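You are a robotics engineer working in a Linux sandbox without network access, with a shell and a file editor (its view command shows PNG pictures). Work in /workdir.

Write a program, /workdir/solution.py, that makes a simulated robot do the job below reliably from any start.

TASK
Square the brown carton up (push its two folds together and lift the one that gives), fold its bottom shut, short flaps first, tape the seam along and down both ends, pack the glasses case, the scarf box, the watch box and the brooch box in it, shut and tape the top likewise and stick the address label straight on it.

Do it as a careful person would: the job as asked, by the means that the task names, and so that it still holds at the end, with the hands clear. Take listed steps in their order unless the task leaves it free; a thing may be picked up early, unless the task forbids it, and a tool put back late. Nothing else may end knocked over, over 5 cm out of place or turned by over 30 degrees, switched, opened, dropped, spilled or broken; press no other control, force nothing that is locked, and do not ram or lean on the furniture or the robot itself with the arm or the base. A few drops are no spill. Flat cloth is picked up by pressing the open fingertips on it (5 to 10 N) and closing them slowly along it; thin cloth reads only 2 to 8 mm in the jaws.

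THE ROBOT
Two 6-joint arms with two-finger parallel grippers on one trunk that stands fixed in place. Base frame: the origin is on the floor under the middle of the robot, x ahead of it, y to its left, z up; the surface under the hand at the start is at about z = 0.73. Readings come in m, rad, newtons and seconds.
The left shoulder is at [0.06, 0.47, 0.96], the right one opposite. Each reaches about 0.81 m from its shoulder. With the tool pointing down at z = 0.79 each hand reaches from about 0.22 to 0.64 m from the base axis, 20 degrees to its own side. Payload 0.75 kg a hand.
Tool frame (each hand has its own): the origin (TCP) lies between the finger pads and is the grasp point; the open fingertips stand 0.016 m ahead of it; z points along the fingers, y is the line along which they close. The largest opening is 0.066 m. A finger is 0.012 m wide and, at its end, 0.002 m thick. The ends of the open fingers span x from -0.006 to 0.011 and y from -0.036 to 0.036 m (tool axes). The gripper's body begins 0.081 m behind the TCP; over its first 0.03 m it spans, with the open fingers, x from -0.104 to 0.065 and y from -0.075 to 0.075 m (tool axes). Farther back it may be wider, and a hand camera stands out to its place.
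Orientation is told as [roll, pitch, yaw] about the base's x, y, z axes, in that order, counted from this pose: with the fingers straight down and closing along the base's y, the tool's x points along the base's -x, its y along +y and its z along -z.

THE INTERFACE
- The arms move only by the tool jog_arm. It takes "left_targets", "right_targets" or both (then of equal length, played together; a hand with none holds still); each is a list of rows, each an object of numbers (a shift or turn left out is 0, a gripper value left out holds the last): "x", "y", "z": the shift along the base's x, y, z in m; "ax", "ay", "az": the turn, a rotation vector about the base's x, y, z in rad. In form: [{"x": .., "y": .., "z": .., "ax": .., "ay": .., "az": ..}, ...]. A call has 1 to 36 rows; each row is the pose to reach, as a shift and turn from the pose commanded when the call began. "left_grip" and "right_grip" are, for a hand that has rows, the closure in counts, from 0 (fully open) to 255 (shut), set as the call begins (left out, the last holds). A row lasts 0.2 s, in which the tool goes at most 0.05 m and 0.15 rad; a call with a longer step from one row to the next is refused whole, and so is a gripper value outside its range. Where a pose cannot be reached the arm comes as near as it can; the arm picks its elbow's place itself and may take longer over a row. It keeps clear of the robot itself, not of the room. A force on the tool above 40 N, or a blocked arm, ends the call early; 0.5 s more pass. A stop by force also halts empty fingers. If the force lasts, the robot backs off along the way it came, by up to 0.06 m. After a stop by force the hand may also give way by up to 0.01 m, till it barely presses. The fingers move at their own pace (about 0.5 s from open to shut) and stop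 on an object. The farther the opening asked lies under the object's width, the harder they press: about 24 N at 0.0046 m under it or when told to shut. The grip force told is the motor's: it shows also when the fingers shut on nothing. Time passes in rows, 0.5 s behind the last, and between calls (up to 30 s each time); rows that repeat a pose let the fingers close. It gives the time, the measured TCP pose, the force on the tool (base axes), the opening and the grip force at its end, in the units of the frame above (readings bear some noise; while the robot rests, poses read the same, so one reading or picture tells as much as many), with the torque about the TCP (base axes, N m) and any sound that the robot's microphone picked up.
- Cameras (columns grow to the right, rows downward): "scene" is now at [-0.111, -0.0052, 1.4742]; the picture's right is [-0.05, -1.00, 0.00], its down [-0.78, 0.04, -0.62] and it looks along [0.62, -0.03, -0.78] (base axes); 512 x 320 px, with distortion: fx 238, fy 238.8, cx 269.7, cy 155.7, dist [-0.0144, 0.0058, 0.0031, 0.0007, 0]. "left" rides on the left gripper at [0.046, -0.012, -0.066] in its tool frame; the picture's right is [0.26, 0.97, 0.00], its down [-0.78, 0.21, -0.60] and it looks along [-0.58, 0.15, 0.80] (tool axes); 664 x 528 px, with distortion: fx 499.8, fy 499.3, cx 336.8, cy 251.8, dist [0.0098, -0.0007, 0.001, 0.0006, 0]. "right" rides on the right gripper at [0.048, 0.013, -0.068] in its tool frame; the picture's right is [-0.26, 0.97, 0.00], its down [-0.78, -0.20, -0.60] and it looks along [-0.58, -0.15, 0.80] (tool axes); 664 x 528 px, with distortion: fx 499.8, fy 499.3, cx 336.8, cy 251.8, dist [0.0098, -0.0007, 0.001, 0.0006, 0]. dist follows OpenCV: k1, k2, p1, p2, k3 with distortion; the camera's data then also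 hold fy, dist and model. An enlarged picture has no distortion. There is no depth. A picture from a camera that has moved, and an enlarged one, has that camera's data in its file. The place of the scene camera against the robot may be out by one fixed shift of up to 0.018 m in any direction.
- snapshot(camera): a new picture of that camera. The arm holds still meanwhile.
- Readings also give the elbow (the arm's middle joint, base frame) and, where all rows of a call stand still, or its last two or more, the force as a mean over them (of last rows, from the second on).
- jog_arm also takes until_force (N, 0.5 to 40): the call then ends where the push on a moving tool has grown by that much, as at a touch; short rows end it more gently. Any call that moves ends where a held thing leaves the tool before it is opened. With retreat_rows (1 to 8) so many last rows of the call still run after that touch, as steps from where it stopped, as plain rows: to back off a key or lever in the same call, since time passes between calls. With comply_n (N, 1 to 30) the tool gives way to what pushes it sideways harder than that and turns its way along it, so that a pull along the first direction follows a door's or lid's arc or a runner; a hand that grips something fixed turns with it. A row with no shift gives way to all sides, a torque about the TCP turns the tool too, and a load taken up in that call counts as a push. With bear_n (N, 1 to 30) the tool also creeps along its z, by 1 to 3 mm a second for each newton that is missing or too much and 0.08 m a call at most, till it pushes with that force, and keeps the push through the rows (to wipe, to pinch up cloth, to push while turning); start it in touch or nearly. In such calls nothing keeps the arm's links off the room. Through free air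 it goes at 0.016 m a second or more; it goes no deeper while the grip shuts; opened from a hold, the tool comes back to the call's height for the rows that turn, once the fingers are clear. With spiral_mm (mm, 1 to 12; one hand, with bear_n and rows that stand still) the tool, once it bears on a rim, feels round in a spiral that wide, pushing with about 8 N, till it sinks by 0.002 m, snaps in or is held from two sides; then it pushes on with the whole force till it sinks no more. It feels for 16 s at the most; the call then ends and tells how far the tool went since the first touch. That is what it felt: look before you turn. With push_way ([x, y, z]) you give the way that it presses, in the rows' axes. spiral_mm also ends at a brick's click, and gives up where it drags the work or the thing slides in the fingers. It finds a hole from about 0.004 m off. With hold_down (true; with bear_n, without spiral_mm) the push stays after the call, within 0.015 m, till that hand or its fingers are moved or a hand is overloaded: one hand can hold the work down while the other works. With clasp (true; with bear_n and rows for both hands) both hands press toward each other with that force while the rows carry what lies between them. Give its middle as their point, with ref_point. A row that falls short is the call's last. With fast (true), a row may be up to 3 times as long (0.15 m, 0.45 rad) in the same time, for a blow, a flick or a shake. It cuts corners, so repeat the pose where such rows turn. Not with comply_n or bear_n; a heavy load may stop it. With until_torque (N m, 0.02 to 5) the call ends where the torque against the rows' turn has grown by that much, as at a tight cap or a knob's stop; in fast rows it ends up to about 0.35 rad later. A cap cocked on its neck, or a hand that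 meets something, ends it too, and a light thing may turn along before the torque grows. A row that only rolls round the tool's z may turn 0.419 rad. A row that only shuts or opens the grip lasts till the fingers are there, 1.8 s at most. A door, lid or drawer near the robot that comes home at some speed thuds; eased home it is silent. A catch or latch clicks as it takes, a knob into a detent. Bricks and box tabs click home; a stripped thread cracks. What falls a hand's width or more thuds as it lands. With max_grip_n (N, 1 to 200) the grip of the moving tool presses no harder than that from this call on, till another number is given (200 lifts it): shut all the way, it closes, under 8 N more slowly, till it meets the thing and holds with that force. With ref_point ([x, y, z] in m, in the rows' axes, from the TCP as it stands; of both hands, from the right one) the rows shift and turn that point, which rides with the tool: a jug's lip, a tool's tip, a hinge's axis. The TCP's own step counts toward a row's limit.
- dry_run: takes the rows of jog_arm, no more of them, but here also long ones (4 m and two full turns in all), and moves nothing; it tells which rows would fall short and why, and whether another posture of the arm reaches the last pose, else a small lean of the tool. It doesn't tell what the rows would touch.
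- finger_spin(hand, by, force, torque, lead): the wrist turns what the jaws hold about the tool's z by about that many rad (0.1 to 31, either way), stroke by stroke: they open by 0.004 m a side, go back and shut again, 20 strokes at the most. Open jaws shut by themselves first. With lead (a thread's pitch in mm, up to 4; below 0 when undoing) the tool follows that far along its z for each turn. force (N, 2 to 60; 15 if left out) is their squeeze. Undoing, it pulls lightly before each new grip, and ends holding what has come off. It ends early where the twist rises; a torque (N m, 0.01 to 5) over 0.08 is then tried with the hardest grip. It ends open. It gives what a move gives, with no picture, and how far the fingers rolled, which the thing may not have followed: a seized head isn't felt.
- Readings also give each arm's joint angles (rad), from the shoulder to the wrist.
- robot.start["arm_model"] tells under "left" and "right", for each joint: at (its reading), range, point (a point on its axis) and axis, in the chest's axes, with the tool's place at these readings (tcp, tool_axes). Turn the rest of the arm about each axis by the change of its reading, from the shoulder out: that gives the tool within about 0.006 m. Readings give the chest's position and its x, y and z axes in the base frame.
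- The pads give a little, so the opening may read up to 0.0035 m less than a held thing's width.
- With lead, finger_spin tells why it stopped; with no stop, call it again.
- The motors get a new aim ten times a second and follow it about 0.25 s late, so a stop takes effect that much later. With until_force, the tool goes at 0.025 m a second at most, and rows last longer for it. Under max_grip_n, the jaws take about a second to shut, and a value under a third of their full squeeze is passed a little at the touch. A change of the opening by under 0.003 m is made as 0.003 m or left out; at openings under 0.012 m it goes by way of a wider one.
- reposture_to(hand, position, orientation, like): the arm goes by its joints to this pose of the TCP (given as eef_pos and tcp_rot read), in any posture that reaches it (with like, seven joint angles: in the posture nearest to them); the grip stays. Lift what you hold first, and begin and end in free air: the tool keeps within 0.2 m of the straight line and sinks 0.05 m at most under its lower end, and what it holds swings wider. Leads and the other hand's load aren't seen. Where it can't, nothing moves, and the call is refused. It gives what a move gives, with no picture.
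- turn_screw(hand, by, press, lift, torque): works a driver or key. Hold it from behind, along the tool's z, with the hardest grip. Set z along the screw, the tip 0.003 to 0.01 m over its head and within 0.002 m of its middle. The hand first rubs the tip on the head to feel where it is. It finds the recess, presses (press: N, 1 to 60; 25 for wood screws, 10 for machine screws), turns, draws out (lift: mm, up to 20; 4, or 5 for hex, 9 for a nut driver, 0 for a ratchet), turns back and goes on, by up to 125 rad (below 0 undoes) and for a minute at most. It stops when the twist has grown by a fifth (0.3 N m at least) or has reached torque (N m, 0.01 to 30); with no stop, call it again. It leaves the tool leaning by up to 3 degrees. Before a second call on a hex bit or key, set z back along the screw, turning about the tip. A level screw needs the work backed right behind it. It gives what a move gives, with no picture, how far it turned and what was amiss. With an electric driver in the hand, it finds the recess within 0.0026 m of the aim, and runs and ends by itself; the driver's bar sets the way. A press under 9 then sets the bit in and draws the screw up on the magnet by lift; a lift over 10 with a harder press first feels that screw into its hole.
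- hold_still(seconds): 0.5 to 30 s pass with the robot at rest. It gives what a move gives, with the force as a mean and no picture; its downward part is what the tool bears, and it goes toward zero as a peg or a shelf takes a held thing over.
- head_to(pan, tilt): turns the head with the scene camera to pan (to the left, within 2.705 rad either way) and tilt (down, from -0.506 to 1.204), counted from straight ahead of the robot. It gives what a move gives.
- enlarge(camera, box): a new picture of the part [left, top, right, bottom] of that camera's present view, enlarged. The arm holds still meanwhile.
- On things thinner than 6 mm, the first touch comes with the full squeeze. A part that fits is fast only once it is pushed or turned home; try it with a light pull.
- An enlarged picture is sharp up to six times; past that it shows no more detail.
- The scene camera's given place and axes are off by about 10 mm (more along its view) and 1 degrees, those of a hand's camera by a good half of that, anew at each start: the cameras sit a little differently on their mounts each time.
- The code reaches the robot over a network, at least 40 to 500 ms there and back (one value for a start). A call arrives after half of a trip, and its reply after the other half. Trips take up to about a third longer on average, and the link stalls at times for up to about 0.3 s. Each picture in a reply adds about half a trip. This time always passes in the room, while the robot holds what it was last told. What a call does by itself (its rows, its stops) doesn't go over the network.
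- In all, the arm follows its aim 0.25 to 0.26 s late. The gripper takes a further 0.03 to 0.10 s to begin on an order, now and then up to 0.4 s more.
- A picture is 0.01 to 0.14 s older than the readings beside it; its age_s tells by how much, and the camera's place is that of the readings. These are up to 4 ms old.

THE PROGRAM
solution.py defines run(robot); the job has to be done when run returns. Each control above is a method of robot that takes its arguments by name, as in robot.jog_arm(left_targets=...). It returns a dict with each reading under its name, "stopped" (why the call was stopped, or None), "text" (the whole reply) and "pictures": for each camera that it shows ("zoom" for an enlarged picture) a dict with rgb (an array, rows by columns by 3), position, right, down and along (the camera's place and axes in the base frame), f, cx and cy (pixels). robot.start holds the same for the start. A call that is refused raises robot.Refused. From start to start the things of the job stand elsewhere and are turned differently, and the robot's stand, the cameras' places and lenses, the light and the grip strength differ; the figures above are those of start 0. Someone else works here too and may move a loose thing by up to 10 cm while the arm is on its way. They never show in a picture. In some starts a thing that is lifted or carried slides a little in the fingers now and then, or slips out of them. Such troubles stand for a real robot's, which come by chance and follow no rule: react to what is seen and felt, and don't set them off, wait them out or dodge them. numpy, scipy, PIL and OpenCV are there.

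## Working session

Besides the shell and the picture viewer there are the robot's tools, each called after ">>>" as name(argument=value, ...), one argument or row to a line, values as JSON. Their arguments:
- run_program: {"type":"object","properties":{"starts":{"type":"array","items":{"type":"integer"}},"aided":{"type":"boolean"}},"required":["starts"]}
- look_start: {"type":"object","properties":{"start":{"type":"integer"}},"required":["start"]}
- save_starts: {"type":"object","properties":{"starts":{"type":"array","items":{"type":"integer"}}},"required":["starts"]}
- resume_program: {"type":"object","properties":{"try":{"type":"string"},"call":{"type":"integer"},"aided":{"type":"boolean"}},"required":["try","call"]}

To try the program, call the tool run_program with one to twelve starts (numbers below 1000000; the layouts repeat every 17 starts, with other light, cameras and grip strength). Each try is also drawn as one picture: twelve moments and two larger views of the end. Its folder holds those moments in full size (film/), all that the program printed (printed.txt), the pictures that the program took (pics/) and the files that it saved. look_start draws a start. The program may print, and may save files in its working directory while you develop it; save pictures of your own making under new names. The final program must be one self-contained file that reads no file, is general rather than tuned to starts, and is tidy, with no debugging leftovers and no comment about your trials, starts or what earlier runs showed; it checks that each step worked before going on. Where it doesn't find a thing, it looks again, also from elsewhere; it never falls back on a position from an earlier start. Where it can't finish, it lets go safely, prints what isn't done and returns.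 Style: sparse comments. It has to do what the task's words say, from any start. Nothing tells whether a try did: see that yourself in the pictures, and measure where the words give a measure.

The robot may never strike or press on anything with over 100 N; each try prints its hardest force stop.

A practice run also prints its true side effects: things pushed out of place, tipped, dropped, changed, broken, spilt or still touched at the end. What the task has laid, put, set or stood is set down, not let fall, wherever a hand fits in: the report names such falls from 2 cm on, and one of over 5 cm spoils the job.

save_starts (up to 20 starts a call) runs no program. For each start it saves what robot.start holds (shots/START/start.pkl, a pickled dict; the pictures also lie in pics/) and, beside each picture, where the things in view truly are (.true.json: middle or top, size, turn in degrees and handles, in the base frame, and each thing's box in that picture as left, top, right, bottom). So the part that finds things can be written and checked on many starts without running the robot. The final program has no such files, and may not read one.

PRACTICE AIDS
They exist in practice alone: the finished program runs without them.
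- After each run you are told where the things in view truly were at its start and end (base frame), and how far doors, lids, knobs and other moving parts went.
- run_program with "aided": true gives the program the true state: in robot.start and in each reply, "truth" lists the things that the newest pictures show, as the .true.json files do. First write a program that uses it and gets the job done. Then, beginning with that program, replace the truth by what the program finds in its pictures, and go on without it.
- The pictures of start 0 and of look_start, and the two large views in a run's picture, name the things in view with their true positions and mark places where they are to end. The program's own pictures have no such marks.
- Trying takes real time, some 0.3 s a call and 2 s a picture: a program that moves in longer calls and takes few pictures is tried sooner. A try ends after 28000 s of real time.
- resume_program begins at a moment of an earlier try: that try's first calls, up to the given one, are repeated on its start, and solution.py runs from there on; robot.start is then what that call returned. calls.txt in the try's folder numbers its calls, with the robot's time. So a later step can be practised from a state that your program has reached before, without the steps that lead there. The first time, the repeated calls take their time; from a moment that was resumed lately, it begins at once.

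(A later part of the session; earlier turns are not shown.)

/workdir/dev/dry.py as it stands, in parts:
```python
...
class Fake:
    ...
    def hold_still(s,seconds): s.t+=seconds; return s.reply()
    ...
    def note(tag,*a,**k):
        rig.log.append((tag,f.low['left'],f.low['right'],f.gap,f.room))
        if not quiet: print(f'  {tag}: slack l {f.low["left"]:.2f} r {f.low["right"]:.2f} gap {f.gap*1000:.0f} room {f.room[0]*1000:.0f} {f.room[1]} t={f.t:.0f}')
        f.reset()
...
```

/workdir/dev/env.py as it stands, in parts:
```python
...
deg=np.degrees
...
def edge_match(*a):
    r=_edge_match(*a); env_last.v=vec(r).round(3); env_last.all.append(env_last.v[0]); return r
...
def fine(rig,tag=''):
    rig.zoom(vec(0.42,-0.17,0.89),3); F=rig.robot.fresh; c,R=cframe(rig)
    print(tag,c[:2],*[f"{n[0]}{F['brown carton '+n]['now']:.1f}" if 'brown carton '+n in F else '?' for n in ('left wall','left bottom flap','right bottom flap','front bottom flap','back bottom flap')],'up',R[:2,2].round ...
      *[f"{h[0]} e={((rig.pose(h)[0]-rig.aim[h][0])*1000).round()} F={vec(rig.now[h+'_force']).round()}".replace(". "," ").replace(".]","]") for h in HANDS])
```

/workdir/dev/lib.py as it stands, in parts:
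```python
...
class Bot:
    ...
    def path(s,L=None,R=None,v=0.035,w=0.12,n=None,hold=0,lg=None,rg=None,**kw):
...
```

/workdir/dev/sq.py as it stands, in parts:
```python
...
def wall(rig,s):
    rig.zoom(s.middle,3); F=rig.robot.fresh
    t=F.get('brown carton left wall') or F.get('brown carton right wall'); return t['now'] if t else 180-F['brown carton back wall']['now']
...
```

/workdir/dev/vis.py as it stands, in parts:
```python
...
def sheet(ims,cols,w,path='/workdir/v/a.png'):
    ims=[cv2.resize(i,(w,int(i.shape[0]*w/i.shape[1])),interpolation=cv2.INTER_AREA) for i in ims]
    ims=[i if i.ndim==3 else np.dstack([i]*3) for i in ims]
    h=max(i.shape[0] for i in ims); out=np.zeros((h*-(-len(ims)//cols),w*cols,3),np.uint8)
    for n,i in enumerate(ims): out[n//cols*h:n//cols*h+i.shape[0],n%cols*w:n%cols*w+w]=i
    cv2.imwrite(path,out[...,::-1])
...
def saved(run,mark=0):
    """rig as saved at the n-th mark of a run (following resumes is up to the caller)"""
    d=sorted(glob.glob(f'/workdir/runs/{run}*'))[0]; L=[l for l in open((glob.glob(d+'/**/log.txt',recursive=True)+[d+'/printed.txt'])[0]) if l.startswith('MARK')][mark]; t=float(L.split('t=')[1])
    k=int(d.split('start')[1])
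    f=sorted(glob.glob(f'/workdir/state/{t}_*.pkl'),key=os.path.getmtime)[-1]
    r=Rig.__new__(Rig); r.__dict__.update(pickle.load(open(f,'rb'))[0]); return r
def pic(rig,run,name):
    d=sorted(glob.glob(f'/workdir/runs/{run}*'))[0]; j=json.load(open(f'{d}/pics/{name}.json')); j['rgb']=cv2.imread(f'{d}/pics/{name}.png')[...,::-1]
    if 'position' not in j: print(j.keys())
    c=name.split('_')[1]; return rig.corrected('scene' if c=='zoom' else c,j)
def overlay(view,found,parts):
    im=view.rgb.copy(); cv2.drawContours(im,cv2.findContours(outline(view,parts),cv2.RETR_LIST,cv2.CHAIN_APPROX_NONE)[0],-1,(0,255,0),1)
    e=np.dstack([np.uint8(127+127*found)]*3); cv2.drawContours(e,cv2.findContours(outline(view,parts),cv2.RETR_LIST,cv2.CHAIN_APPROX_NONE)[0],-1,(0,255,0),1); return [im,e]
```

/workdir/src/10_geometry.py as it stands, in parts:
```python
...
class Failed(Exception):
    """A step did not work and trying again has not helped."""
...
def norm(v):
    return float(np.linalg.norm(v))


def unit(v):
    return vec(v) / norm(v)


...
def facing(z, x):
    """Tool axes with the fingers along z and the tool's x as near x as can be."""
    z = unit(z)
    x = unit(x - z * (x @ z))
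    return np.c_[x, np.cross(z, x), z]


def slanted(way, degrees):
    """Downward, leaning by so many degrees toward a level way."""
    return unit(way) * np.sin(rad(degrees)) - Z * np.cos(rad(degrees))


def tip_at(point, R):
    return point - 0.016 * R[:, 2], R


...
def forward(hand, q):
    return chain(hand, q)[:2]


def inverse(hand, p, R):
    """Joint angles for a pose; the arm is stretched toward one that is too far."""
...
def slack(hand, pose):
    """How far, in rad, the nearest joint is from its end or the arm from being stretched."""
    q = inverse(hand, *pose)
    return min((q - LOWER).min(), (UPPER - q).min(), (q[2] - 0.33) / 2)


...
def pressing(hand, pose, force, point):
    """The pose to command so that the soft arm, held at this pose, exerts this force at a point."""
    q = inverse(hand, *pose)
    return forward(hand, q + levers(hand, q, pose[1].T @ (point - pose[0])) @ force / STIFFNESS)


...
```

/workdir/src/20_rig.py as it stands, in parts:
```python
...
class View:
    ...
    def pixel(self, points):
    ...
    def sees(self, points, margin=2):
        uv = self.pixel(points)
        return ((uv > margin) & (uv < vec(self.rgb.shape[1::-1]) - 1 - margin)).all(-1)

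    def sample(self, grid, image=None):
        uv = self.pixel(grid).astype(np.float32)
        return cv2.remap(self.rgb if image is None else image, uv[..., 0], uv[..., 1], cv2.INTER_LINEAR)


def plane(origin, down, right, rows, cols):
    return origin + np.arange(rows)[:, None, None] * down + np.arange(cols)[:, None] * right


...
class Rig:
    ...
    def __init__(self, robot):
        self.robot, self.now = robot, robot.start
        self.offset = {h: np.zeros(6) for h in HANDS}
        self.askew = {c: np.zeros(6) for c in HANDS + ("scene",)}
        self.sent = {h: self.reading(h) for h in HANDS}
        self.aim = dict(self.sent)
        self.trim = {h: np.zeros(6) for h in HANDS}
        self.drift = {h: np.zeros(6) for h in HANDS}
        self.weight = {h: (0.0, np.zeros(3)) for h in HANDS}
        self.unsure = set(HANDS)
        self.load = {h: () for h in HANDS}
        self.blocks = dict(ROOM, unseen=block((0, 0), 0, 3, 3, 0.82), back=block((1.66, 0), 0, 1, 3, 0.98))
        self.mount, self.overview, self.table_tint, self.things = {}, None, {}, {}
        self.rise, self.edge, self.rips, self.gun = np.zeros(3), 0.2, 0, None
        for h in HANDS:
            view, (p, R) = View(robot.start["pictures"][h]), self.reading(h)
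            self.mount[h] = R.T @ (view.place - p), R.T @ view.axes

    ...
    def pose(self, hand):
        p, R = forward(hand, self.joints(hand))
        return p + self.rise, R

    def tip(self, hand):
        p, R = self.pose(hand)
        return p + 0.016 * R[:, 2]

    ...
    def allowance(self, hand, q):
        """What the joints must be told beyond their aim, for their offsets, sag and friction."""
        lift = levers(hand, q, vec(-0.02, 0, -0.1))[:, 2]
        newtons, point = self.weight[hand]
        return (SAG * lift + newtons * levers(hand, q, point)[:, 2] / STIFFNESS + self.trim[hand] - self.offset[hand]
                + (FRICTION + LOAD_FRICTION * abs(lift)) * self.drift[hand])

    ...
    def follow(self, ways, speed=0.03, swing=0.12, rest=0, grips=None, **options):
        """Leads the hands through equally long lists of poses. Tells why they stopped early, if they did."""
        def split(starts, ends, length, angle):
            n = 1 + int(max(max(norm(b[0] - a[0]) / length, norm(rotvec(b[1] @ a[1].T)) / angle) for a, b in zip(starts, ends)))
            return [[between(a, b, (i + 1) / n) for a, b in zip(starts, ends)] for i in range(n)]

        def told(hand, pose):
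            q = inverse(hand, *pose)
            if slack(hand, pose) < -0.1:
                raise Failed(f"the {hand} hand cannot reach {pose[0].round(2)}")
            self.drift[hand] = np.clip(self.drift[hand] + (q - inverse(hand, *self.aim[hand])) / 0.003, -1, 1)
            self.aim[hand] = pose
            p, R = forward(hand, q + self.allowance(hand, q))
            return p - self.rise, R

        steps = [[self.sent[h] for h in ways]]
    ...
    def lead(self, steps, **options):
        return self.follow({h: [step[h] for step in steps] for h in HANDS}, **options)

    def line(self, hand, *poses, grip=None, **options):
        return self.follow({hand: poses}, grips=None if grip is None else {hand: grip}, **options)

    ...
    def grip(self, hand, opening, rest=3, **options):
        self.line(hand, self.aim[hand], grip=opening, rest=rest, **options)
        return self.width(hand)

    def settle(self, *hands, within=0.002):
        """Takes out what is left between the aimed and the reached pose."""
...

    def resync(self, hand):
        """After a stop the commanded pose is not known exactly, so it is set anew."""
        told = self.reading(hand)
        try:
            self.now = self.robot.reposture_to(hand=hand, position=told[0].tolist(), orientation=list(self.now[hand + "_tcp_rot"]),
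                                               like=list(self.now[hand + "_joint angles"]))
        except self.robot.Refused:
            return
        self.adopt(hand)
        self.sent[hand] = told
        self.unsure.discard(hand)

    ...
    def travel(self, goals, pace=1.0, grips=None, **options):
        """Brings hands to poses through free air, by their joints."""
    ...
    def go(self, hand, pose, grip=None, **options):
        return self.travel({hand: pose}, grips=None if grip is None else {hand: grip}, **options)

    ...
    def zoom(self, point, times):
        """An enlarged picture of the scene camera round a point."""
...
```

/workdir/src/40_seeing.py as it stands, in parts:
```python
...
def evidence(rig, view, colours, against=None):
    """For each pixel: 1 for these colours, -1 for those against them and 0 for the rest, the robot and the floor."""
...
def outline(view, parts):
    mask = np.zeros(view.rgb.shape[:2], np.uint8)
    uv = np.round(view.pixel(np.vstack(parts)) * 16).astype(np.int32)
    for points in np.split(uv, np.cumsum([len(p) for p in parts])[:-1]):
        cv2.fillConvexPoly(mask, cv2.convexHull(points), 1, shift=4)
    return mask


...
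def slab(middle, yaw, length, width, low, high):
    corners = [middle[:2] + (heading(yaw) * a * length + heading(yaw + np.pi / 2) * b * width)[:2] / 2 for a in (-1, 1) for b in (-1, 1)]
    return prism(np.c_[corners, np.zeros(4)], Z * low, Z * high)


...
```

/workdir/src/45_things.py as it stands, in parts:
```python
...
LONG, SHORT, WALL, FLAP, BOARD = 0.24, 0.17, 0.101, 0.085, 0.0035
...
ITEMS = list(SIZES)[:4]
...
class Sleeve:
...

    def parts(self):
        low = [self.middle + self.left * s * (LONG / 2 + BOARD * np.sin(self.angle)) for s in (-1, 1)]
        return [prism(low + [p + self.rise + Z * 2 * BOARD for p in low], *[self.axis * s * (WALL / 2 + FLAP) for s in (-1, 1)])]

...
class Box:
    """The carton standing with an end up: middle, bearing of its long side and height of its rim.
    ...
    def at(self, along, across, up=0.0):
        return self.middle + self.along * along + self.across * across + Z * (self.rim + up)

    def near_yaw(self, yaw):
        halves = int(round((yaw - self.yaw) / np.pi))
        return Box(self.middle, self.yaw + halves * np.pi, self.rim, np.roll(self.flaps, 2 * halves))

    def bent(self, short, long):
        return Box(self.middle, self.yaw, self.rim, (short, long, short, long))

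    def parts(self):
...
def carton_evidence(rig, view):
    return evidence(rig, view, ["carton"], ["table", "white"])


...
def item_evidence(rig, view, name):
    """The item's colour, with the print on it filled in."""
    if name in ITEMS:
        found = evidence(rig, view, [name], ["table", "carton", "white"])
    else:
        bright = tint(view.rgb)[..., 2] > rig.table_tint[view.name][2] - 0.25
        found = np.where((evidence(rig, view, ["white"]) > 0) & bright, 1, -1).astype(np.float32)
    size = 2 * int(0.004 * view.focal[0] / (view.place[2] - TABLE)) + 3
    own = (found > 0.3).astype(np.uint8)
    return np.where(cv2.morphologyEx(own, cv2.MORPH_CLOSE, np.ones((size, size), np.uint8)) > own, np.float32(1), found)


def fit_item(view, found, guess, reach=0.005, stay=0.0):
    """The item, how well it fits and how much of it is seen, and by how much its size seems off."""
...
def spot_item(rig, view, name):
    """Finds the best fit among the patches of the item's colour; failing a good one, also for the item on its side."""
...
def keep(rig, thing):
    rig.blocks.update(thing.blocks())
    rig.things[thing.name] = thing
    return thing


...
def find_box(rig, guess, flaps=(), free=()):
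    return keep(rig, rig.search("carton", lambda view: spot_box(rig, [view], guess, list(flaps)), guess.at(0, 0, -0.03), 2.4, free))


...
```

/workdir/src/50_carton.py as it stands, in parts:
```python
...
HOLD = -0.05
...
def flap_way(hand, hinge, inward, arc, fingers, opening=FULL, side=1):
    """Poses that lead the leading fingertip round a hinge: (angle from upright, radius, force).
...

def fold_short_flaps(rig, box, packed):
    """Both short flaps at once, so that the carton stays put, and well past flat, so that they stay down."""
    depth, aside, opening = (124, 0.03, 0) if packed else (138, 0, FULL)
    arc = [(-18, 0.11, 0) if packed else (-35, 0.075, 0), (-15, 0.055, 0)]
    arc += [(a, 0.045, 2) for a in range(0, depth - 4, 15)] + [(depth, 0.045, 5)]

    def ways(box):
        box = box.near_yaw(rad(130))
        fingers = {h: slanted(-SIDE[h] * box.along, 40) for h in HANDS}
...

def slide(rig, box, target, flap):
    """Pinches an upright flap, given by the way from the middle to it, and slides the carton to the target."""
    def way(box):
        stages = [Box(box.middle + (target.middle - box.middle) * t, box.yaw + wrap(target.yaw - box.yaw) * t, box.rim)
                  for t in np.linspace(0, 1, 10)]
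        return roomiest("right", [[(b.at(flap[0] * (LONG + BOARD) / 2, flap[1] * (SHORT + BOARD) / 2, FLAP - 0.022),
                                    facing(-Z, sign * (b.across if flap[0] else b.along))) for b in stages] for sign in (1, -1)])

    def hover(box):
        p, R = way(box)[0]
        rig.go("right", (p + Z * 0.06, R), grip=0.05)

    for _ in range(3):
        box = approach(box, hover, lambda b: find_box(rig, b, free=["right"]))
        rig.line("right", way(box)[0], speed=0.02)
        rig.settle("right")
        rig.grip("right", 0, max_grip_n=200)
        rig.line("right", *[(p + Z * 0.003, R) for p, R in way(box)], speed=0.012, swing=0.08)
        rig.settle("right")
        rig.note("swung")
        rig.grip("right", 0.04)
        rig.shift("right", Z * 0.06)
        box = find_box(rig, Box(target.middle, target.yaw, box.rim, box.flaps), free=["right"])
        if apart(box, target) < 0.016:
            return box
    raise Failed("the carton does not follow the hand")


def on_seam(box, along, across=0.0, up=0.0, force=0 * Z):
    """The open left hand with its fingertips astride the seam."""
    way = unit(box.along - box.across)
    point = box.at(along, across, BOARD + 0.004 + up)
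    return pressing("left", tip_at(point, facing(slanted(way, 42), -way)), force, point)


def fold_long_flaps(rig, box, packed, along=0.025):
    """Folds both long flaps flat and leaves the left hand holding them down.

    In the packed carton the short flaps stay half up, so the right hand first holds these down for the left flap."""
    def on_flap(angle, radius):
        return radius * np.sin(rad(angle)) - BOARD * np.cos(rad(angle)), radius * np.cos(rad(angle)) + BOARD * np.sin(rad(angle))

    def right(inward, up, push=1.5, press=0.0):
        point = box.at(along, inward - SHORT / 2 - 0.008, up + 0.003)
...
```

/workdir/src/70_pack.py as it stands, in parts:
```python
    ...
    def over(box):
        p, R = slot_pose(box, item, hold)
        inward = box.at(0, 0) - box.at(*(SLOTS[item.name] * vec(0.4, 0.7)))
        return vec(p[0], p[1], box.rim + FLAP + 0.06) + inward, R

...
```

```bash
cd /workdir; stat -c '%y %n' runs/090_start1 runs/091_start8 runs/091_start9 runs/091_start12 runs/092* | cut -c1-19,36-; ls runs/091_start8; for k in 0 2 3 4 5 6 8 9 10 11 12 13; do echo -n "s$k: "; grep -E "^(overbent|clasped|down|bent|shorts)|fit \[.*\] -?[0-9]+ [0-9]+ \[" runs/091_start$k/*/log.txt runs/091_start$k/log.txt 2>/dev/null | sed 's/.*log.txt://' | awk '/^clasped/&&!c{c=1; print prev; match($0,/wall [0-9]+/); print substr($0,RSTART,RLENGTH)} /^bent/&&!b{b=1; match($0,/wall [0-9]+ B [0-9]+ [0-9]+/); print substr($0,RSTART,RLENGTH)} /^shorts/&&!s{s=1; match($0,/wall [0-9]+ B [0-9]+ [0-9]+/); print substr($0,RSTART,RLENGTH)} {prev=$0}' | tr '\n' '|'; echo; done; grep -h "out of reach" runs/091_start12/*/log.txt runs/091_start12/log.txt 2>/dev/null | head -3
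```

```text
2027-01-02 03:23:12 runs/090_start1
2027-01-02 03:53:11 runs/091_start8
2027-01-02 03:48:36 runs/091_start9
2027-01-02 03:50:50 runs/091_start12
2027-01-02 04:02:23 runs/092_start2
calls.txt
film
film.png
log.txt
pics
printed.txt
solution.py
s0:    fit [ 0.353 -0.182] 96 95 [0.974 0.657]|wall 90|wall 88 B 142 148|wall 88 B 88 90|
s2:    fit [ 0.406 -0.1  ] 94 94 [0.982 0.612]|wall 90|wall 88 B 143 148|wall 89 B 89 90|
s3:    fit [ 0.475 -0.147] 87 94 [0.951 0.895]|wall 90|wall 88 B 148 148|wall 88 B 90 90|
s4:    fit [ 0.382 -0.132] 82 94 [0.992 0.726]|wall 90|wall 88 B 148 148|wall 88 B 90 90|
s5:    fit [ 0.476 -0.168] 86 94 [0.945 0.886]|wall 90|wall 88 B 148 147|wall 88 B 90 90|
s6:    fit [ 0.481 -0.143] 87 94 [0.951 0.907]|wall 90|wall 88 B 145 148|wall 89 B 90 90|
s8:    fit [ 0.429 -0.181] 87 94 [0.99  0.741]|wall 90|wall 88 B 136 148|wall 88 B 84 90|
s9:    fit [ 0.428 -0.094] 111 96 [0.959 0.894]|wall 90|wall 88 B 145 148|wall 88 B 97 97|
s10:    fit [ 0.359 -0.138] 87 95 [0.932 0.587]|wall 90|wall 88 B 146 147|wall 88 B 90 90|
s11:    fit [ 0.475 -0.161] 84 94 [0.942 0.869]|wall 90|
s12:    fit [ 0.393 -0.216] 84 94 [0.958 0.77 ]|wall 90|wall 88 B 148 147|wall 88 B 93 93|
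s13:    fit [ 0.441 -0.199] 98 94 [0.932 0.82 ]|wall 90|wall 88 B 148 148|wall 88 B 90 90|
   [620]>> left hand out of reach, approached as far as the arm can: row 4 (row 4: joint 2 at its end (1 is at the shoulder); short by 0.01 m and 0.0 rad)
FAILED in tape out of reach ['tape:27', 'tape_seam:256', 'strip:237', 'seam:207', 'make_way:190', 'line:147', 'follow:137']
```

```bash
cd /workdir; sed -n 190p src/60_tape.py; cat > dev/t30.py <<'E'
from env import *
for rim in (LOW_RIM,HIGH_RIM):
  for x,y,yaw in ((.4,-.17,-22),(.415,-.185,-22),(.415,-.185,-30),(.385,-.185,-15)):
    b=Box((x,y),rad(yaw),rim)
    o=[slack('left',on_seam(b,HOLD,force=-Z*9)), slack('left',on_seam(b,.035,.05,force=-Z*9))]
    for al,wa,tilt in ((.02,.3,45),(0,.3,45),(.02,.3,52),(0,.3,55),(0,.5,52),(-.02,.3,52)):
        way=unit(b.along*wa-b.across); pt=b.at(al,.062,BOARD+.004)
        o.append(slack('left',pressing('left',tip_at(pt,facing(slanted(way,tilt),way)),-Z*9,pt)))
    print(rim,x,y,yaw,vec(o).round(2))
E
cd dev && python t30.py; grep -h -E "fit \[" ../runs/091_start12/log.txt | tail -2; grep -h "rise" ../runs/091_start12/log.txt | head -2
```

```text
        rig.line("left", beside_seam(box, 0.02), beside_seam(box, 0.02, force=-Z * 9), speed=0.01)
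0.833 0.4 -0.17 -22 [0.34 0.17 0.09 0.2  0.14 0.23 0.31 0.3 ]
0.833 0.415 -0.185 -22 [ 0.26 -0.01 -0.13  0.07 -0.02  0.13  0.22  0.21]
0.833 0.415 -0.185 -30 [ 0.26 -0.12 -0.13 -0.13 -0.16 -0.13  0.1   0.07]
0.833 0.385 -0.185 -15 [0.29 0.2  0.2  0.28 0.24 0.31 0.25 0.36]
0.9169999999999999 0.4 -0.17 -22 [0.35 0.15 0.06 0.21 0.19 0.32 0.38 0.37]
0.9169999999999999 0.415 -0.185 -22 [ 0.25 -0.06 -0.06 -0.01 -0.06  0.21  0.29  0.28]
0.9169999999999999 0.415 -0.185 -30 [ 0.26 -0.06 -0.06 -0.06 -0.06 -0.06  0.14  0.11]
0.9169999999999999 0.385 -0.185 -15 [0.29 0.18 0.21 0.3  0.31 0.4  0.38 0.43]
   fit [ 0.405 -0.162] -28 [90. 90. 90. 90.] [0.985 0.539]
   fit [ 0.402 -0.163] -26 [90. 90. 90. 90.] [0.985 0.585]
```

```bash
cd /workdir; cat dev/vis.py | head -40; cat src/30_calibration.py | sed -n 1,60p
```

```text
import sys; sys.path.insert(0,'/workdir/dev')
from env import *
import env
def data(k): return pickle.load(open(f'/workdir/data/{k}.pkl','rb'))
def sheet(ims,cols,w,path='/workdir/v/a.png'):
    ims=[cv2.resize(i,(w,int(i.shape[0]*w/i.shape[1])),interpolation=cv2.INTER_AREA) for i in ims]
    ims=[i if i.ndim==3 else np.dstack([i]*3) for i in ims]
    h=max(i.shape[0] for i in ims); out=np.zeros((h*-(-len(ims)//cols),w*cols,3),np.uint8)
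    for n,i in enumerate(ims): out[n//cols*h:n//cols*h+i.shape[0],n%cols*w:n%cols*w+w]=i
    cv2.imwrite(path,out[...,::-1])
import json
def saved(run,mark=0):
    """rig as saved at the n-th mark of a run (following resumes is up to the caller)"""
    d=sorted(glob.glob(f'/workdir/runs/{run}*'))[0]; L=[l for l in open((glob.glob(d+'/**/log.txt',recursive=True)+[d+'/printed.txt'])[0]) if l.startswith('MARK')][mark]; t=float(L.split('t=')[1])
    k=int(d.split('start')[1])
    f=sorted(glob.glob(f'/workdir/state/{t}_*.pkl'),key=os.path.getmtime)[-1]
    r=Rig.__new__(Rig); r.__dict__.update(pickle.load(open(f,'rb'))[0]); return r
def pic(rig,run,name):
    d=sorted(glob.glob(f'/workdir/runs/{run}*'))[0]; j=json.load(open(f'{d}/pics/{name}.json')); j['rgb']=cv2.imread(f'{d}/pics/{name}.png')[...,::-1]
    if 'position' not in j: print(j.keys())
    c=name.split('_')[1]; return rig.corrected('scene' if c=='zoom' else c,j)
def overlay(view,found,parts):
    im=view.rgb.copy(); cv2.drawContours(im,cv2.findContours(outline(view,parts),cv2.RETR_LIST,cv2.CHAIN_APPROX_NONE)[0],-1,(0,255,0),1)
    e=np.dstack([np.uint8(127+127*found)]*3); cv2.drawContours(e,cv2.findContours(outline(view,parts),cv2.RETR_LIST,cv2.CHAIN_APPROX_NONE)[0],-1,(0,255,0),1); return [im,e]


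# Calibration: joint offsets and camera mounts from what all three cameras see of the table

SURVEY = {"left": vec((0.11, -0.28, 2.42, 1.01, 1.16, -0.3), (1.33, 0.92, 0.89, -1.2, 1.72, -1.37),
                      (1.33, -0.1, 2.16, -1.02, 1.24, -0.49), (1.03, 0.3, 1.93, -1.6, 0.4, -0.43),
                      (0.45, 0.44, 1.44, 0.97, 0.75, 2.37), (1.12, 0.69, 0.96, 0.1, 1.03, 1.13)),
          "right": vec((0.27, 0.72, 1.27, 1.14, 1.66, 0.23), (0.22, -0.51, 2.61, 1.64, 0.7, 0.59),
                       (-0.1, 0.04, 1.79, 0.41, 1.62, -0.64), (0.82, 0.27, 1.62, -0.2, 0.86, -1.31),
                       (1.17, 0.93, 0.92, -1.23, 1.67, -1.93), (1.38, 0.33, 1.81, -1.51, 0.72, -2.12))}


def survey(rig, shift):
    rig.now = rig.robot.head_to(pan=-0.15, tilt=0.87)
    rig.park(*HANDS)
    views = [rig.zoom(vec(0.48, y, TABLE), 3.3) for y in (0.12, -0.33)]
    for hand in HANDS:
        for q in SURVEY[hand]:
            rig.go(hand, forward(hand, q - shift * vec(0, 1, 0, 0, 0, 0)), grip=FULL)
            views.append(rig.look(hand))
        rig.park(hand)
    return views


def landmarks(view):
    """Spots of a picture, found in its view from above: their rays in camera axes, places and descriptors."""
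    grid = plane(vec(0.8, 0.45, 0.745), -X * 0.001, -Y * 0.001, 600, 1100)
    grey = view.sample(grid, cv2.cvtColor(view.rgb, cv2.COLOR_RGB2GRAY))
    usable = view.sees(grid, 6) & (np.linalg.norm(grid - view.place, axis=-1) < view.focal[0] * 0.0016)
    grey = np.clip(grey * (150 / max(np.median(grey[usable]), 20)), 0, 255).astype(np.uint8)
    usable = cv2.erode(usable.astype(np.uint8), np.ones((11, 11), np.uint8))
    sift = cv2.SIFT_create(900, contrastThreshold=0.008)
    spots = {k.pt: k for k in sift.detect(grey, usable) if k.size < 22}
    for k in spots.values():
        k.angle = 0
    spots, looks = sift.compute(grey, list(spots.values()))
    if not spots:
        return np.zeros((0, 3)), np.zeros((0, 3)), np.zeros((0, 128))
    uv = vec([k.pt for k in spots]) - 0.25
    places = grid[0, 0] - 0.001 * (uv[:, 1:] * X + uv[:, :1] * Y)
    rays = (places - view.place) @ view.axes
    return rays / np.linalg.norm(rays, axis=1)[:, None], places, np.sqrt(looks / looks.sum(1)[:, None])


def match_views(views):
    """Pairs of rays that may show the same spot, as view numbers and rays."""
    found = [landmarks(v) for v in views]
    pairs = []
    for i, (rays_a, places_a, looks_a) in enumerate(found):
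        for j, (rays_b, places_b, looks_b) in enumerate(found[:i]):
            if min(len(rays_a), len(rays_b)) < 3 or views[i].name == views[j].name == "scene":
                continue
            d = np.sqrt(np.maximum(2 - 2 * looks_a @ looks_b.T, 0))
            d[np.linalg.norm(places_a[:, None, :2] - places_b[:, :2], axis=-1) > 0.09] = 0.7
            best, two = d.argmin(1), np.partition(d, 1, axis=1)
            for a in np.flatnonzero((two[:, 0] < 0.75 * two[:, 1]) & (two[:, 0] < 0.42) & (d.argmin(0)[best] == np.arange(len(best)))):
                pairs.append(((i, a), (j, best[a])))
    return found, pairs
```

```bash
cd /workdir; python - <<'E'
import json,glob
j=json.load(open(sorted(glob.glob('runs/091_start2/pics/*zoom.json'))[5])); print({k:v for k,v in j.items() if k not in('right','down','along')})
E
head -3 runs/091_start2/calls.txt; sed -n 130,134p runs/091_start2/calls.txt | cut -c1-150; grep MARK runs/091_start2/log.txt; ls runs/091_start2/pics | grep png | sed -n '1,6p;50,56p' | tr '\n' ' '
```

```text
{'position': [-0.1096, -0.0146, 1.477], 'f': 729.8, 'cx': 435.9, 'cy': 84.9, 'age_s': 0.117}
1 1.5 s head_to
2 2.5 s reposture_to
3 3.4 s reposture_to
130 270.8 s jog_arm
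131 272.6 s jog_arm
132 274.7 s jog_arm
133 275.0 s enlarge
134 275.3 s enlarge
MARK take_stock cpu 12 call 49 t=95.7
MARK square_up cpu 5 call 79 t=164.4
MARK stand cpu 1 call 95 t=190.8
MARK bottom_shorts cpu 2 call 119 t=244.2
MARK longs cpu 1 call 135 t=277.0
000_left.png 000_right.png 000_scene.png 006_scene.png 007_zoom.png 008_zoom.png 140_zoom.png 144_zoom.png 149_zoom.png 152_zoom.png 153_zoom.png 161_zoom.png 162_zoom.png 
```

```bash
cd /workdir; cat >> dev/vis.py <<'E'
def marks(run):
    d=sorted(glob.glob(f'/workdir/runs/{run}*'))[0]
    return [(l.split()[1],int(l.split('call ')[1].split()[0])) for l in open(d+'/log.txt') if l.startswith('MARK')]
def zoom_before(run,call,back=0):
    """name of the last enlarged picture up to that call (whole runs only)"""
    d=sorted(glob.glob(f'/workdir/runs/{run}*'))[0]
    n=sum(1 for l in open(d+'/calls.txt') if 'enlarge' in l and int(l.split()[0])<=call)
    return os.path.basename(sorted(glob.glob(d+'/pics/*zoom.png'),key=lambda f:int(os.path.basename(f).split('_')[0]))[n-1-back])[:-4]
E
cat > dev/t31.py <<'E'
from vis import *
ims=[]
for k in (2,5,0,4,8,9,12,13):
    run=f'091_start{k}'
    if k==1: continue
    for i,(name,call) in enumerate(marks(run)):
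        if name in('longs','top_longs'):
            rig=saved(run,i); box=rig.things['carton']; v=pic(rig,run,zoom_before(run,call)); found=carton_evidence(rig,v)
            px=(v.focal[0]/norm(box.at(0,0)-v.place)/100)**2
            out=[]
            for f in (1,3):
                c=[]
                for a in (90,70,50,30,15,0,-15,-35):
                    fl=box.flaps.copy(); fl[f]=a
                    c.append(found[outline(v,Box(box.middle,box.yaw,box.rim,fl).parts())>0].sum()/px)
                out.append((vec(c)-c[0])[1:].round().astype(int))
            print(k,name,*out)
            if k in(2,5): ims+=overlay(v,found,box.parts())
sheet(ims,2,560)
E
cd dev; python t31.py
```

```text
2 longs [ -1   0  -1   1 -14 -38 -73] [  -7   -9   -9   -1  -17  -61 -109]
0 longs [  0   0  -2  -2  -3 -10 -14] [  1   4   1  -8 -12 -53 -94]
4 longs [  0   0  -5  -4 -21 -28 -32] [ -7  -7 -12  -7 -18 -54 -77]
8 longs [  0   0  -2  -1  -7 -20 -40] [  -7  -12   -9   -7  -13  -58 -100]
8 top_longs [ -2  -3  -3  -3 -22 -44 -68] [  -6  -12  -12   -8   -7  -53 -100]
9 longs [  0   0  -6  -4 -22 -35 -38] [ -3  -9 -13  -8 -19 -62 -83]
9 top_longs [ -4  -8  -8  -4 -23 -45 -68] [ -6 -12 -11  -7 -10 -57 -97]
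12 longs [ -1  -1  -1  -2  -6 -13 -22] [ -1   2   5  -2  -4 -48 -93]
12 top_longs [ -5  -7  -5  -3 -21 -40 -66] [ -6 -11 -12  -9  -4 -36 -81]
13 longs [  0   0   0   0  -8 -23 -40] [  2   6   4   1 -11 -55 -96]
13 top_longs [ -3  -3  -5   1 -16 -37 -61] [ -6 -11 -11  -8  -3 -44 -88]
```

View /workdir/v/a.png

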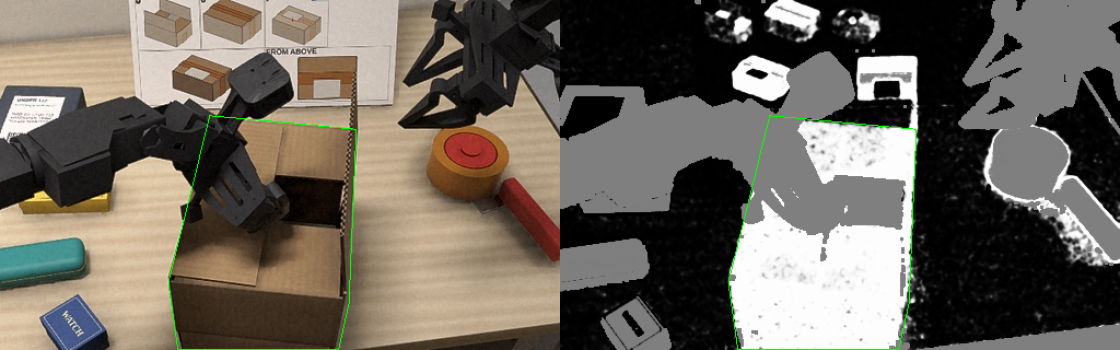

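```bash
cd /workdir; grep -n -E "hover|pack |relay|miss|FAILED" runs/091_start3/log.txt | tail -12 | cut -c1-160; cat > dev/t32.py <<'E'
from vis import *
rig=saved('091_start3',-1); ims=[]
z=pic(rig,'091_start3','330_zoom'); h=pic(rig,'091_start3','333_right')
for n in ITEMS:
    it=spot_item(rig,z,n); print(n,it and (it.middle,deg(it.yaw)), rig.things[n].middle)
    if it and h.sees(it.middle+Z*.03):
        f=item_evidence(rig,h,n); s=fit_item(h,f,it,0.003,stay=40)[0]; print('   hand',s.middle,deg(s.yaw),edge_match(h,f,s.parts()))
        if norm(h.pixel(it.middle+Z*.03)-h.middle)<200: ims+=[overlay(z,item_evidence(rig,z,n),it.parts())[0],overlay(h,f,it.parts())[0]]
sheet(ims,2,560)
E
cd dev; python t32.py
```

```text
150:   [473] miss scarf box #2 [0.898 0.892]
151:pack watch box [ 0. 20.]
152:   hover [-11.7   0.1] 0.6 [1.   0.77]
153:   [484] miss scarf box #1 [0.897 0.899]
154:   [485] miss scarf box #2 [0.897 0.899]
155:pack watch box [ 0. 20.]
156:   hover [-11.    0.2] 0.4 [1.   0.77]
157:   [496] miss scarf box #1 [0.9   0.895]
158:   [497] miss scarf box #2 [0.9   0.895]
159:pack watch box [ 0. 20.]
160:   hover [-11.6  -0.2] 0.6 [1.   0.72]
161:FAILED in pack the items cannot all be taken ['pack:242']
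glasses case (array([0.446, 0.108, 0.73 ]), np.float64(-89.94579408103996)) [0.445 0.108 0.73 ]
   hand [0.448 0.109 0.73 ] -89.59671965628455 (np.float64(0.9999555936100524), np.float64(0.47595985587075557))
scarf box (array([0.533, 0.105, 0.73 ]), np.float64(87.55042468630019)) [0.533 0.105 0.73 ]
watch box (array([0.389, 0.061, 0.73 ]), np.float64(3.3001177799656465)) [0.361 0.056 0.73 ]
   hand [0.371 0.061 0.73 ] 1.1842183378871405 (np.float64(0.9999675010516591), np.float64(0.7759034308807897))
brooch box (array([0.387, 0.234, 0.73 ]), np.float64(-68.76789185019307)) [0.387 0.234 0.73 ]
```

View /workdir/v/a.png

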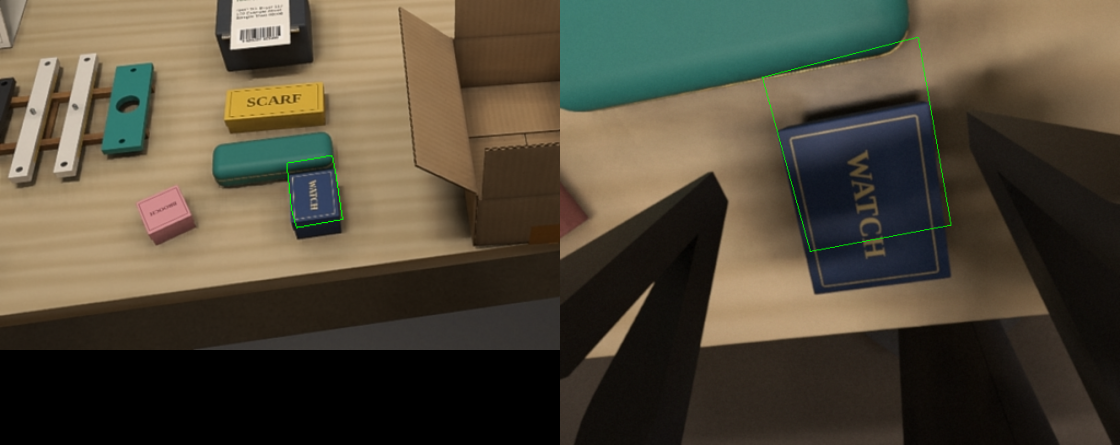

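```bash
cd /workdir; cp -r src src_091; python - <<'E'
import re
def sub(path, old, new, n=1):
    s=open(path).read(); assert s.count(old)>=1, (path, old[:60]); open(path,'w').write(s.replace(old,new) if n==0 else s.replace(old,new,n))
# rig
sub('src/20_rig.py','''            p, R = forward(hand, q + self.allowance(hand, q))
            return p - self.rise, R
''','''            p, R = forward(hand, q + self.allowance(hand, q))
            return forward(hand, np.clip(inverse(hand, p - self.rise, R), np.minimum(LOWER, -UPPER), UPPER - 0.003))
''')
sub('src/20_rig.py','self.rise, self.edge, self.rips, self.gun = np.zeros(3), 0.2, 0, None','self.rise, self.edge, self.rips, self.gun, self.home = np.zeros(3), 0.2, 0, None, None')
sub('src/20_rig.py','''    def resync(self, hand):''','''    def effort(self, ways):
        """The force with which hands push these ways, judged by how far they stay behind."""
        lag = sum((self.aim[h][0] - self.pose(h)[0]) @ way for h, way in ways.items())
        return lag / sum((pressing(h, self.aim[h], way, self.tip(h))[0] - self.aim[h][0]) @ way for h, way in ways.items())

    def resync(self, hand):''')
# items
sub('src/45_things.py','''        found = evidence(rig, view, [name], ["table", "carton", "white"])
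''','''        found = evidence(rig, view, [name], ["table", "carton", "white"]) - 0.3 * evidence(rig, view, set(ITEMS) - {name}, [])
''')
# shorts
s=open('src/50_carton.py').read()
a=s.index('def fold_short_flaps'); b=s.index('def slide(')
s=s[:a]+'''def fold_short_flaps(rig, packed):
    """Both short flaps at once, so that the carton stays put, and well past flat, so that they stay down.

    The open sleeve tends to shear under the push, which jams the flaps. Pushing a little off the middle holds it square."""
    depth, opening = (124, 0) if packed else (138, FULL)
    arc = [(-18, 0.11, 0) if packed else (-35, 0.075, 0), (-15, 0.055, 0)]
    arc += [(a, 0.045, 3) for a in range(0, depth - 4, 15)] + [(depth, 0.045, 5)]

    def ways(box):
        box = box.near_yaw(rad(130))
        fingers = {h: slanted(-SIDE[h] * box.along, 40) for h in HANDS}
        if packed:
            fingers = {"left": slanted(box.across - 0.5 * box.along, 38), "right": slanted(box.along, 8)}
        return {h: flap_way(h, box.at(SIDE[h] * LONG / 2, 0.03 if packed else SIDE[h] * aside, -0.004), -SIDE[h] * box.along,
                            arc, fingers[h], opening) for h in HANDS}

    def hover(box):
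        rig.travel({h: w[0] for h, w in ways(box).items()}, grips=dict.fromkeys(HANDS, opening))

    for aside in (0.008, 0.018, 0, 0.028):
        box = approach(rig.things["carton"], hover, lambda b: find_box(rig, b, free=HANDS))
        way = ways(box)
        rig.follow({h: w[1:2] for h, w in way.items()})
        rig.settle(*HANDS)
        rig.follow({h: w[2:9] for h, w in way.items()}, speed=0.01, rest=1)
        jammed = max(rig.pose(h)[0][2] - rig.aim[h][0][2] for h in HANDS) > 0.013
        fine(rig, f"level {jammed}")  #dev
        if not jammed:
            rig.follow({h: w[9:] for h, w in way.items()}, speed=0.01, rest=2)
            rig.note("bent")
            rig.robot.hold_still(seconds=10)
        rig.follow({h: [(rig.aim[h][0] + Z * 0.05, w[0][1]), (w[0][0] + Z * 0.03, w[0][1])] for h, w in way.items()}, speed=0.02)
        box = find_box(rig, box.folded({0: 30 if jammed else 75, 2: 30 if jammed else 75}), (0, 2), HANDS)
        rig.note(f"shorts {box.flaps.round()}")
        if box.flaps[::2].min() > 40 and not jammed:
            keep(rig, box.folded(dict.fromkeys((0, 2), 78 if packed else 88)))
            return
    raise Failed("the short flaps do not stay down")


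'''+s[b:]
a=s.index('def fold_long_flaps')
s=s[:a]+'''class Closing:
    """Folds both long flaps flat and leaves the left hand holding them down."""

    def __init__(self, rig):
        self.rig, self.box, self.force = rig, rig.things["carton"].near_yaw(0), 2.0

    def hand(self, hand, inward, up, push=0.0, press=0.0):
        """A hand with its leading fingertips so far inward of its flap's hinge and above it."""
        box = self.box
        if hand == "left":
            return on_seam(box, 0.035, SHORT / 2 + 0.031 - inward, up - BOARD, -box.across * push - Z * press)
        point = box.at(0.025, inward - SHORT / 2 - 0.008, up + 0.003)
        return pressing(hand, tip_at(point, facing(slanted(box.across, 35), box.across)), box.across * push - Z * press, point)

    def on_flap(self, hand, angle):
        radius = np.interp(angle, (44, 60), (0.07, 0.069 if hand == "left" else 0.062))
        sin, cos = np.sin(rad(angle)), np.cos(rad(angle))
        press = max(self.force * sin, np.interp(angle, (45, 60, 75, 90), (0, 2, 4, 8.5)))
        return self.hand(hand, radius * sin - BOARD * cos, radius * cos + BOARD * sin, self.force * cos, press)

    def wedge(self, back, up, push=0.0):
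        """The right hand across the short flaps, with its tips inside the left wall."""
        point = self.box.at(0, SHORT / 2 - 0.004 - back, up)
        return pressing("right", tip_at(point, facing(slanted(self.box.across, 56), -self.box.across)), self.box.across * push, point)

    def hover(self, box, poses):
        self.box = box
        self.rig.travel(poses(), grips=dict.fromkeys(HANDS, FULL))

    def approach(self, poses):
        approach(self.box, lambda box: self.hover(box, poses), lambda box: find_box(self.rig, box, free=HANDS))

    def bend(self, first, poses):
        """Bends flaps half way in, and pushes as hard as their creases turn out to need."""
        for angles in (range(first, 1, 15), [15], [30], [44], [44]):
            ways = {h: [poses(a)[h] for a in angles] for h in poses(0)}
            self.rig.follow(ways, speed=0.012, rest=1)
            push = self.rig.effort({h: -SIDE[h] * self.box.across for h in ways})
            self.force = np.clip(push / np.cos(rad(angles[-1])) + 0.3, 1.5, 7)
            print(f"   crease {angles[-1]} {self.force:.1f}", end="")  #dev

    def lies_flat(self, *hands):
        tips = [(self.rig.tip(h) - self.box.at(0, 0)) @ rz(self.box.yaw) for h in hands]
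        print("   tips", (vec(tips)[:, 1:] * 1000).round())  #dev
        if max(tip[2] for tip in tips) > 0.02 or max(abs(tip[1]) - 0.02 * (h == "left") for h, tip in zip(hands, tips)) > 0.058:
            raise Failed("a long flap does not go down")

    def both(self):
        self.approach(lambda: {h: self.hand(h, -0.035, 0.06) for h in HANDS})
        self.rig.settle(*HANDS)
        self.bend(-15, lambda a: {h: self.on_flap(h, a) for h in HANDS})
        self.rig.lead([{h: self.on_flap(h, a) for h in HANDS} for a in (60, 75, 90)], speed=0.01, rest=3)

    def left_first(self):
        """In the packed carton the short flaps stay half up, so the right hand holds them down for the left flap."""
        rig = self.rig
        self.approach(lambda: {"left": self.hand("left", -0.085, 0.055), "right": self.wedge(0.05, 0.11)})
        rig.line("right", self.wedge(0.012, 0.04), speed=0.02)
        rig.settle(*HANDS)
        rig.line("right", self.wedge(0.008, 0), self.wedge(0.002, -0.018), speed=0.01, rest=1)
        rig.note("wedged")
        self.bend(-45, lambda a: {"left": self.on_flap("left", a), "right": self.wedge(0.002, -0.018, self.force * np.cos(rad(a)) * (a > -45))})
        rig.grip("right", 0.02, rest=6)
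        rig.note("left half")
        rig.lead([{"left": self.on_flap("left", a), "right": self.wedge(back, up)} for a, back, up in
                  ((52, 0.015, -0.01), (60, 0.04, 0.005), (68, 0.075, 0.028), (76, 0.11, 0.06), (85, 0.14, 0.09), (90, 0.17, 0.12))], speed=0.012)
        rig.note("left flat")
        self.box = find_box(rig, self.box.folded({0: 90, 1: 90, 2: 90}), [3])
        self.lies_flat("left")

    def right_last(self):
        rig = self.rig
        rig.go("right", self.hand("right", -0.085, 0.055), grip=FULL)
        rig.line("left", self.hand("left", 0.065, BOARD, 0, 8), speed=0.01)
        self.bend(-45, lambda a: {"right": self.on_flap("right", a)})
        rig.line("right", *[self.on_flap("right", a) for a in (60, 75, 90)], speed=0.012, rest=3)

    def hold(self):
        """The left hand goes astride the seam and takes the right flap over."""
        rig = self.rig
        rig.note("folded")
        box = self.box = find_box(rig, self.box.bent(90, 90))
        self.lies_flat(*HANDS)
        rig.line("left", self.hand("left", 0.07, BOARD + 0.004, 0, 3), on_seam(box, HOLD + 0.015, 0.02, 0.005, -box.across - Z * 2),
                 on_seam(box, HOLD, 0, 0.004, -box.across - Z * 2), speed=0.01, rest=1)
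        rig.settle("left", within=0.006)
        rig.line("left", on_seam(box, HOLD, force=-Z * 9), speed=0.01, rest=1)
        rig.line("right", self.hand("right", 0.06, 0.04), self.hand("right", -0.03, 0.08))
        rig.note("held")
        box = find_box(rig, box)
        view = rig.zoom(box.at(0, 0), 3.2)
        gap = view.sample(plane(box.at(0, -0.04), box.along * 0.005, -box.across * 0.005, 7, 7), evidence(rig, view, ["carton"], []))
        print("   gap", gap.mean().round(2))  #dev
        if gap.mean() < 0.25:
            raise Failed("the right long flap does not stay down")


def fold_long_flaps(rig, packed):
    closing = Closing(rig)
    if packed and closing.box.flaps[1] < 40:
        closing.left_first()
        closing.right_last()
    else:
        closing.both()
    closing.hold()
'''
open('src/50_carton.py','w').write(s)
sub('src/45_things.py','''    def parts(self):
        parts = [slab(self.middle''','''    def folded(self, angles):
        return Box(self.middle, self.yaw, self.rim, [angles.get(k, a) for k, a in enumerate(self.flaps)])

    def parts(self):
        parts = [slab(self.middle''')
E
grep -n "def slide" -A3 src/50_carton.py | head
```

```text
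319:def slide(rig, box, target, flap):
320-    """Pinches an upright flap, given by the way from the middle to it, and slides the carton to the target."""
321-    def way(box):
322-        stages = [Box(box.middle + (target.middle - box.middle) * t, box.yaw + wrap(target.yaw - box.yaw) * t, box.rim)
```

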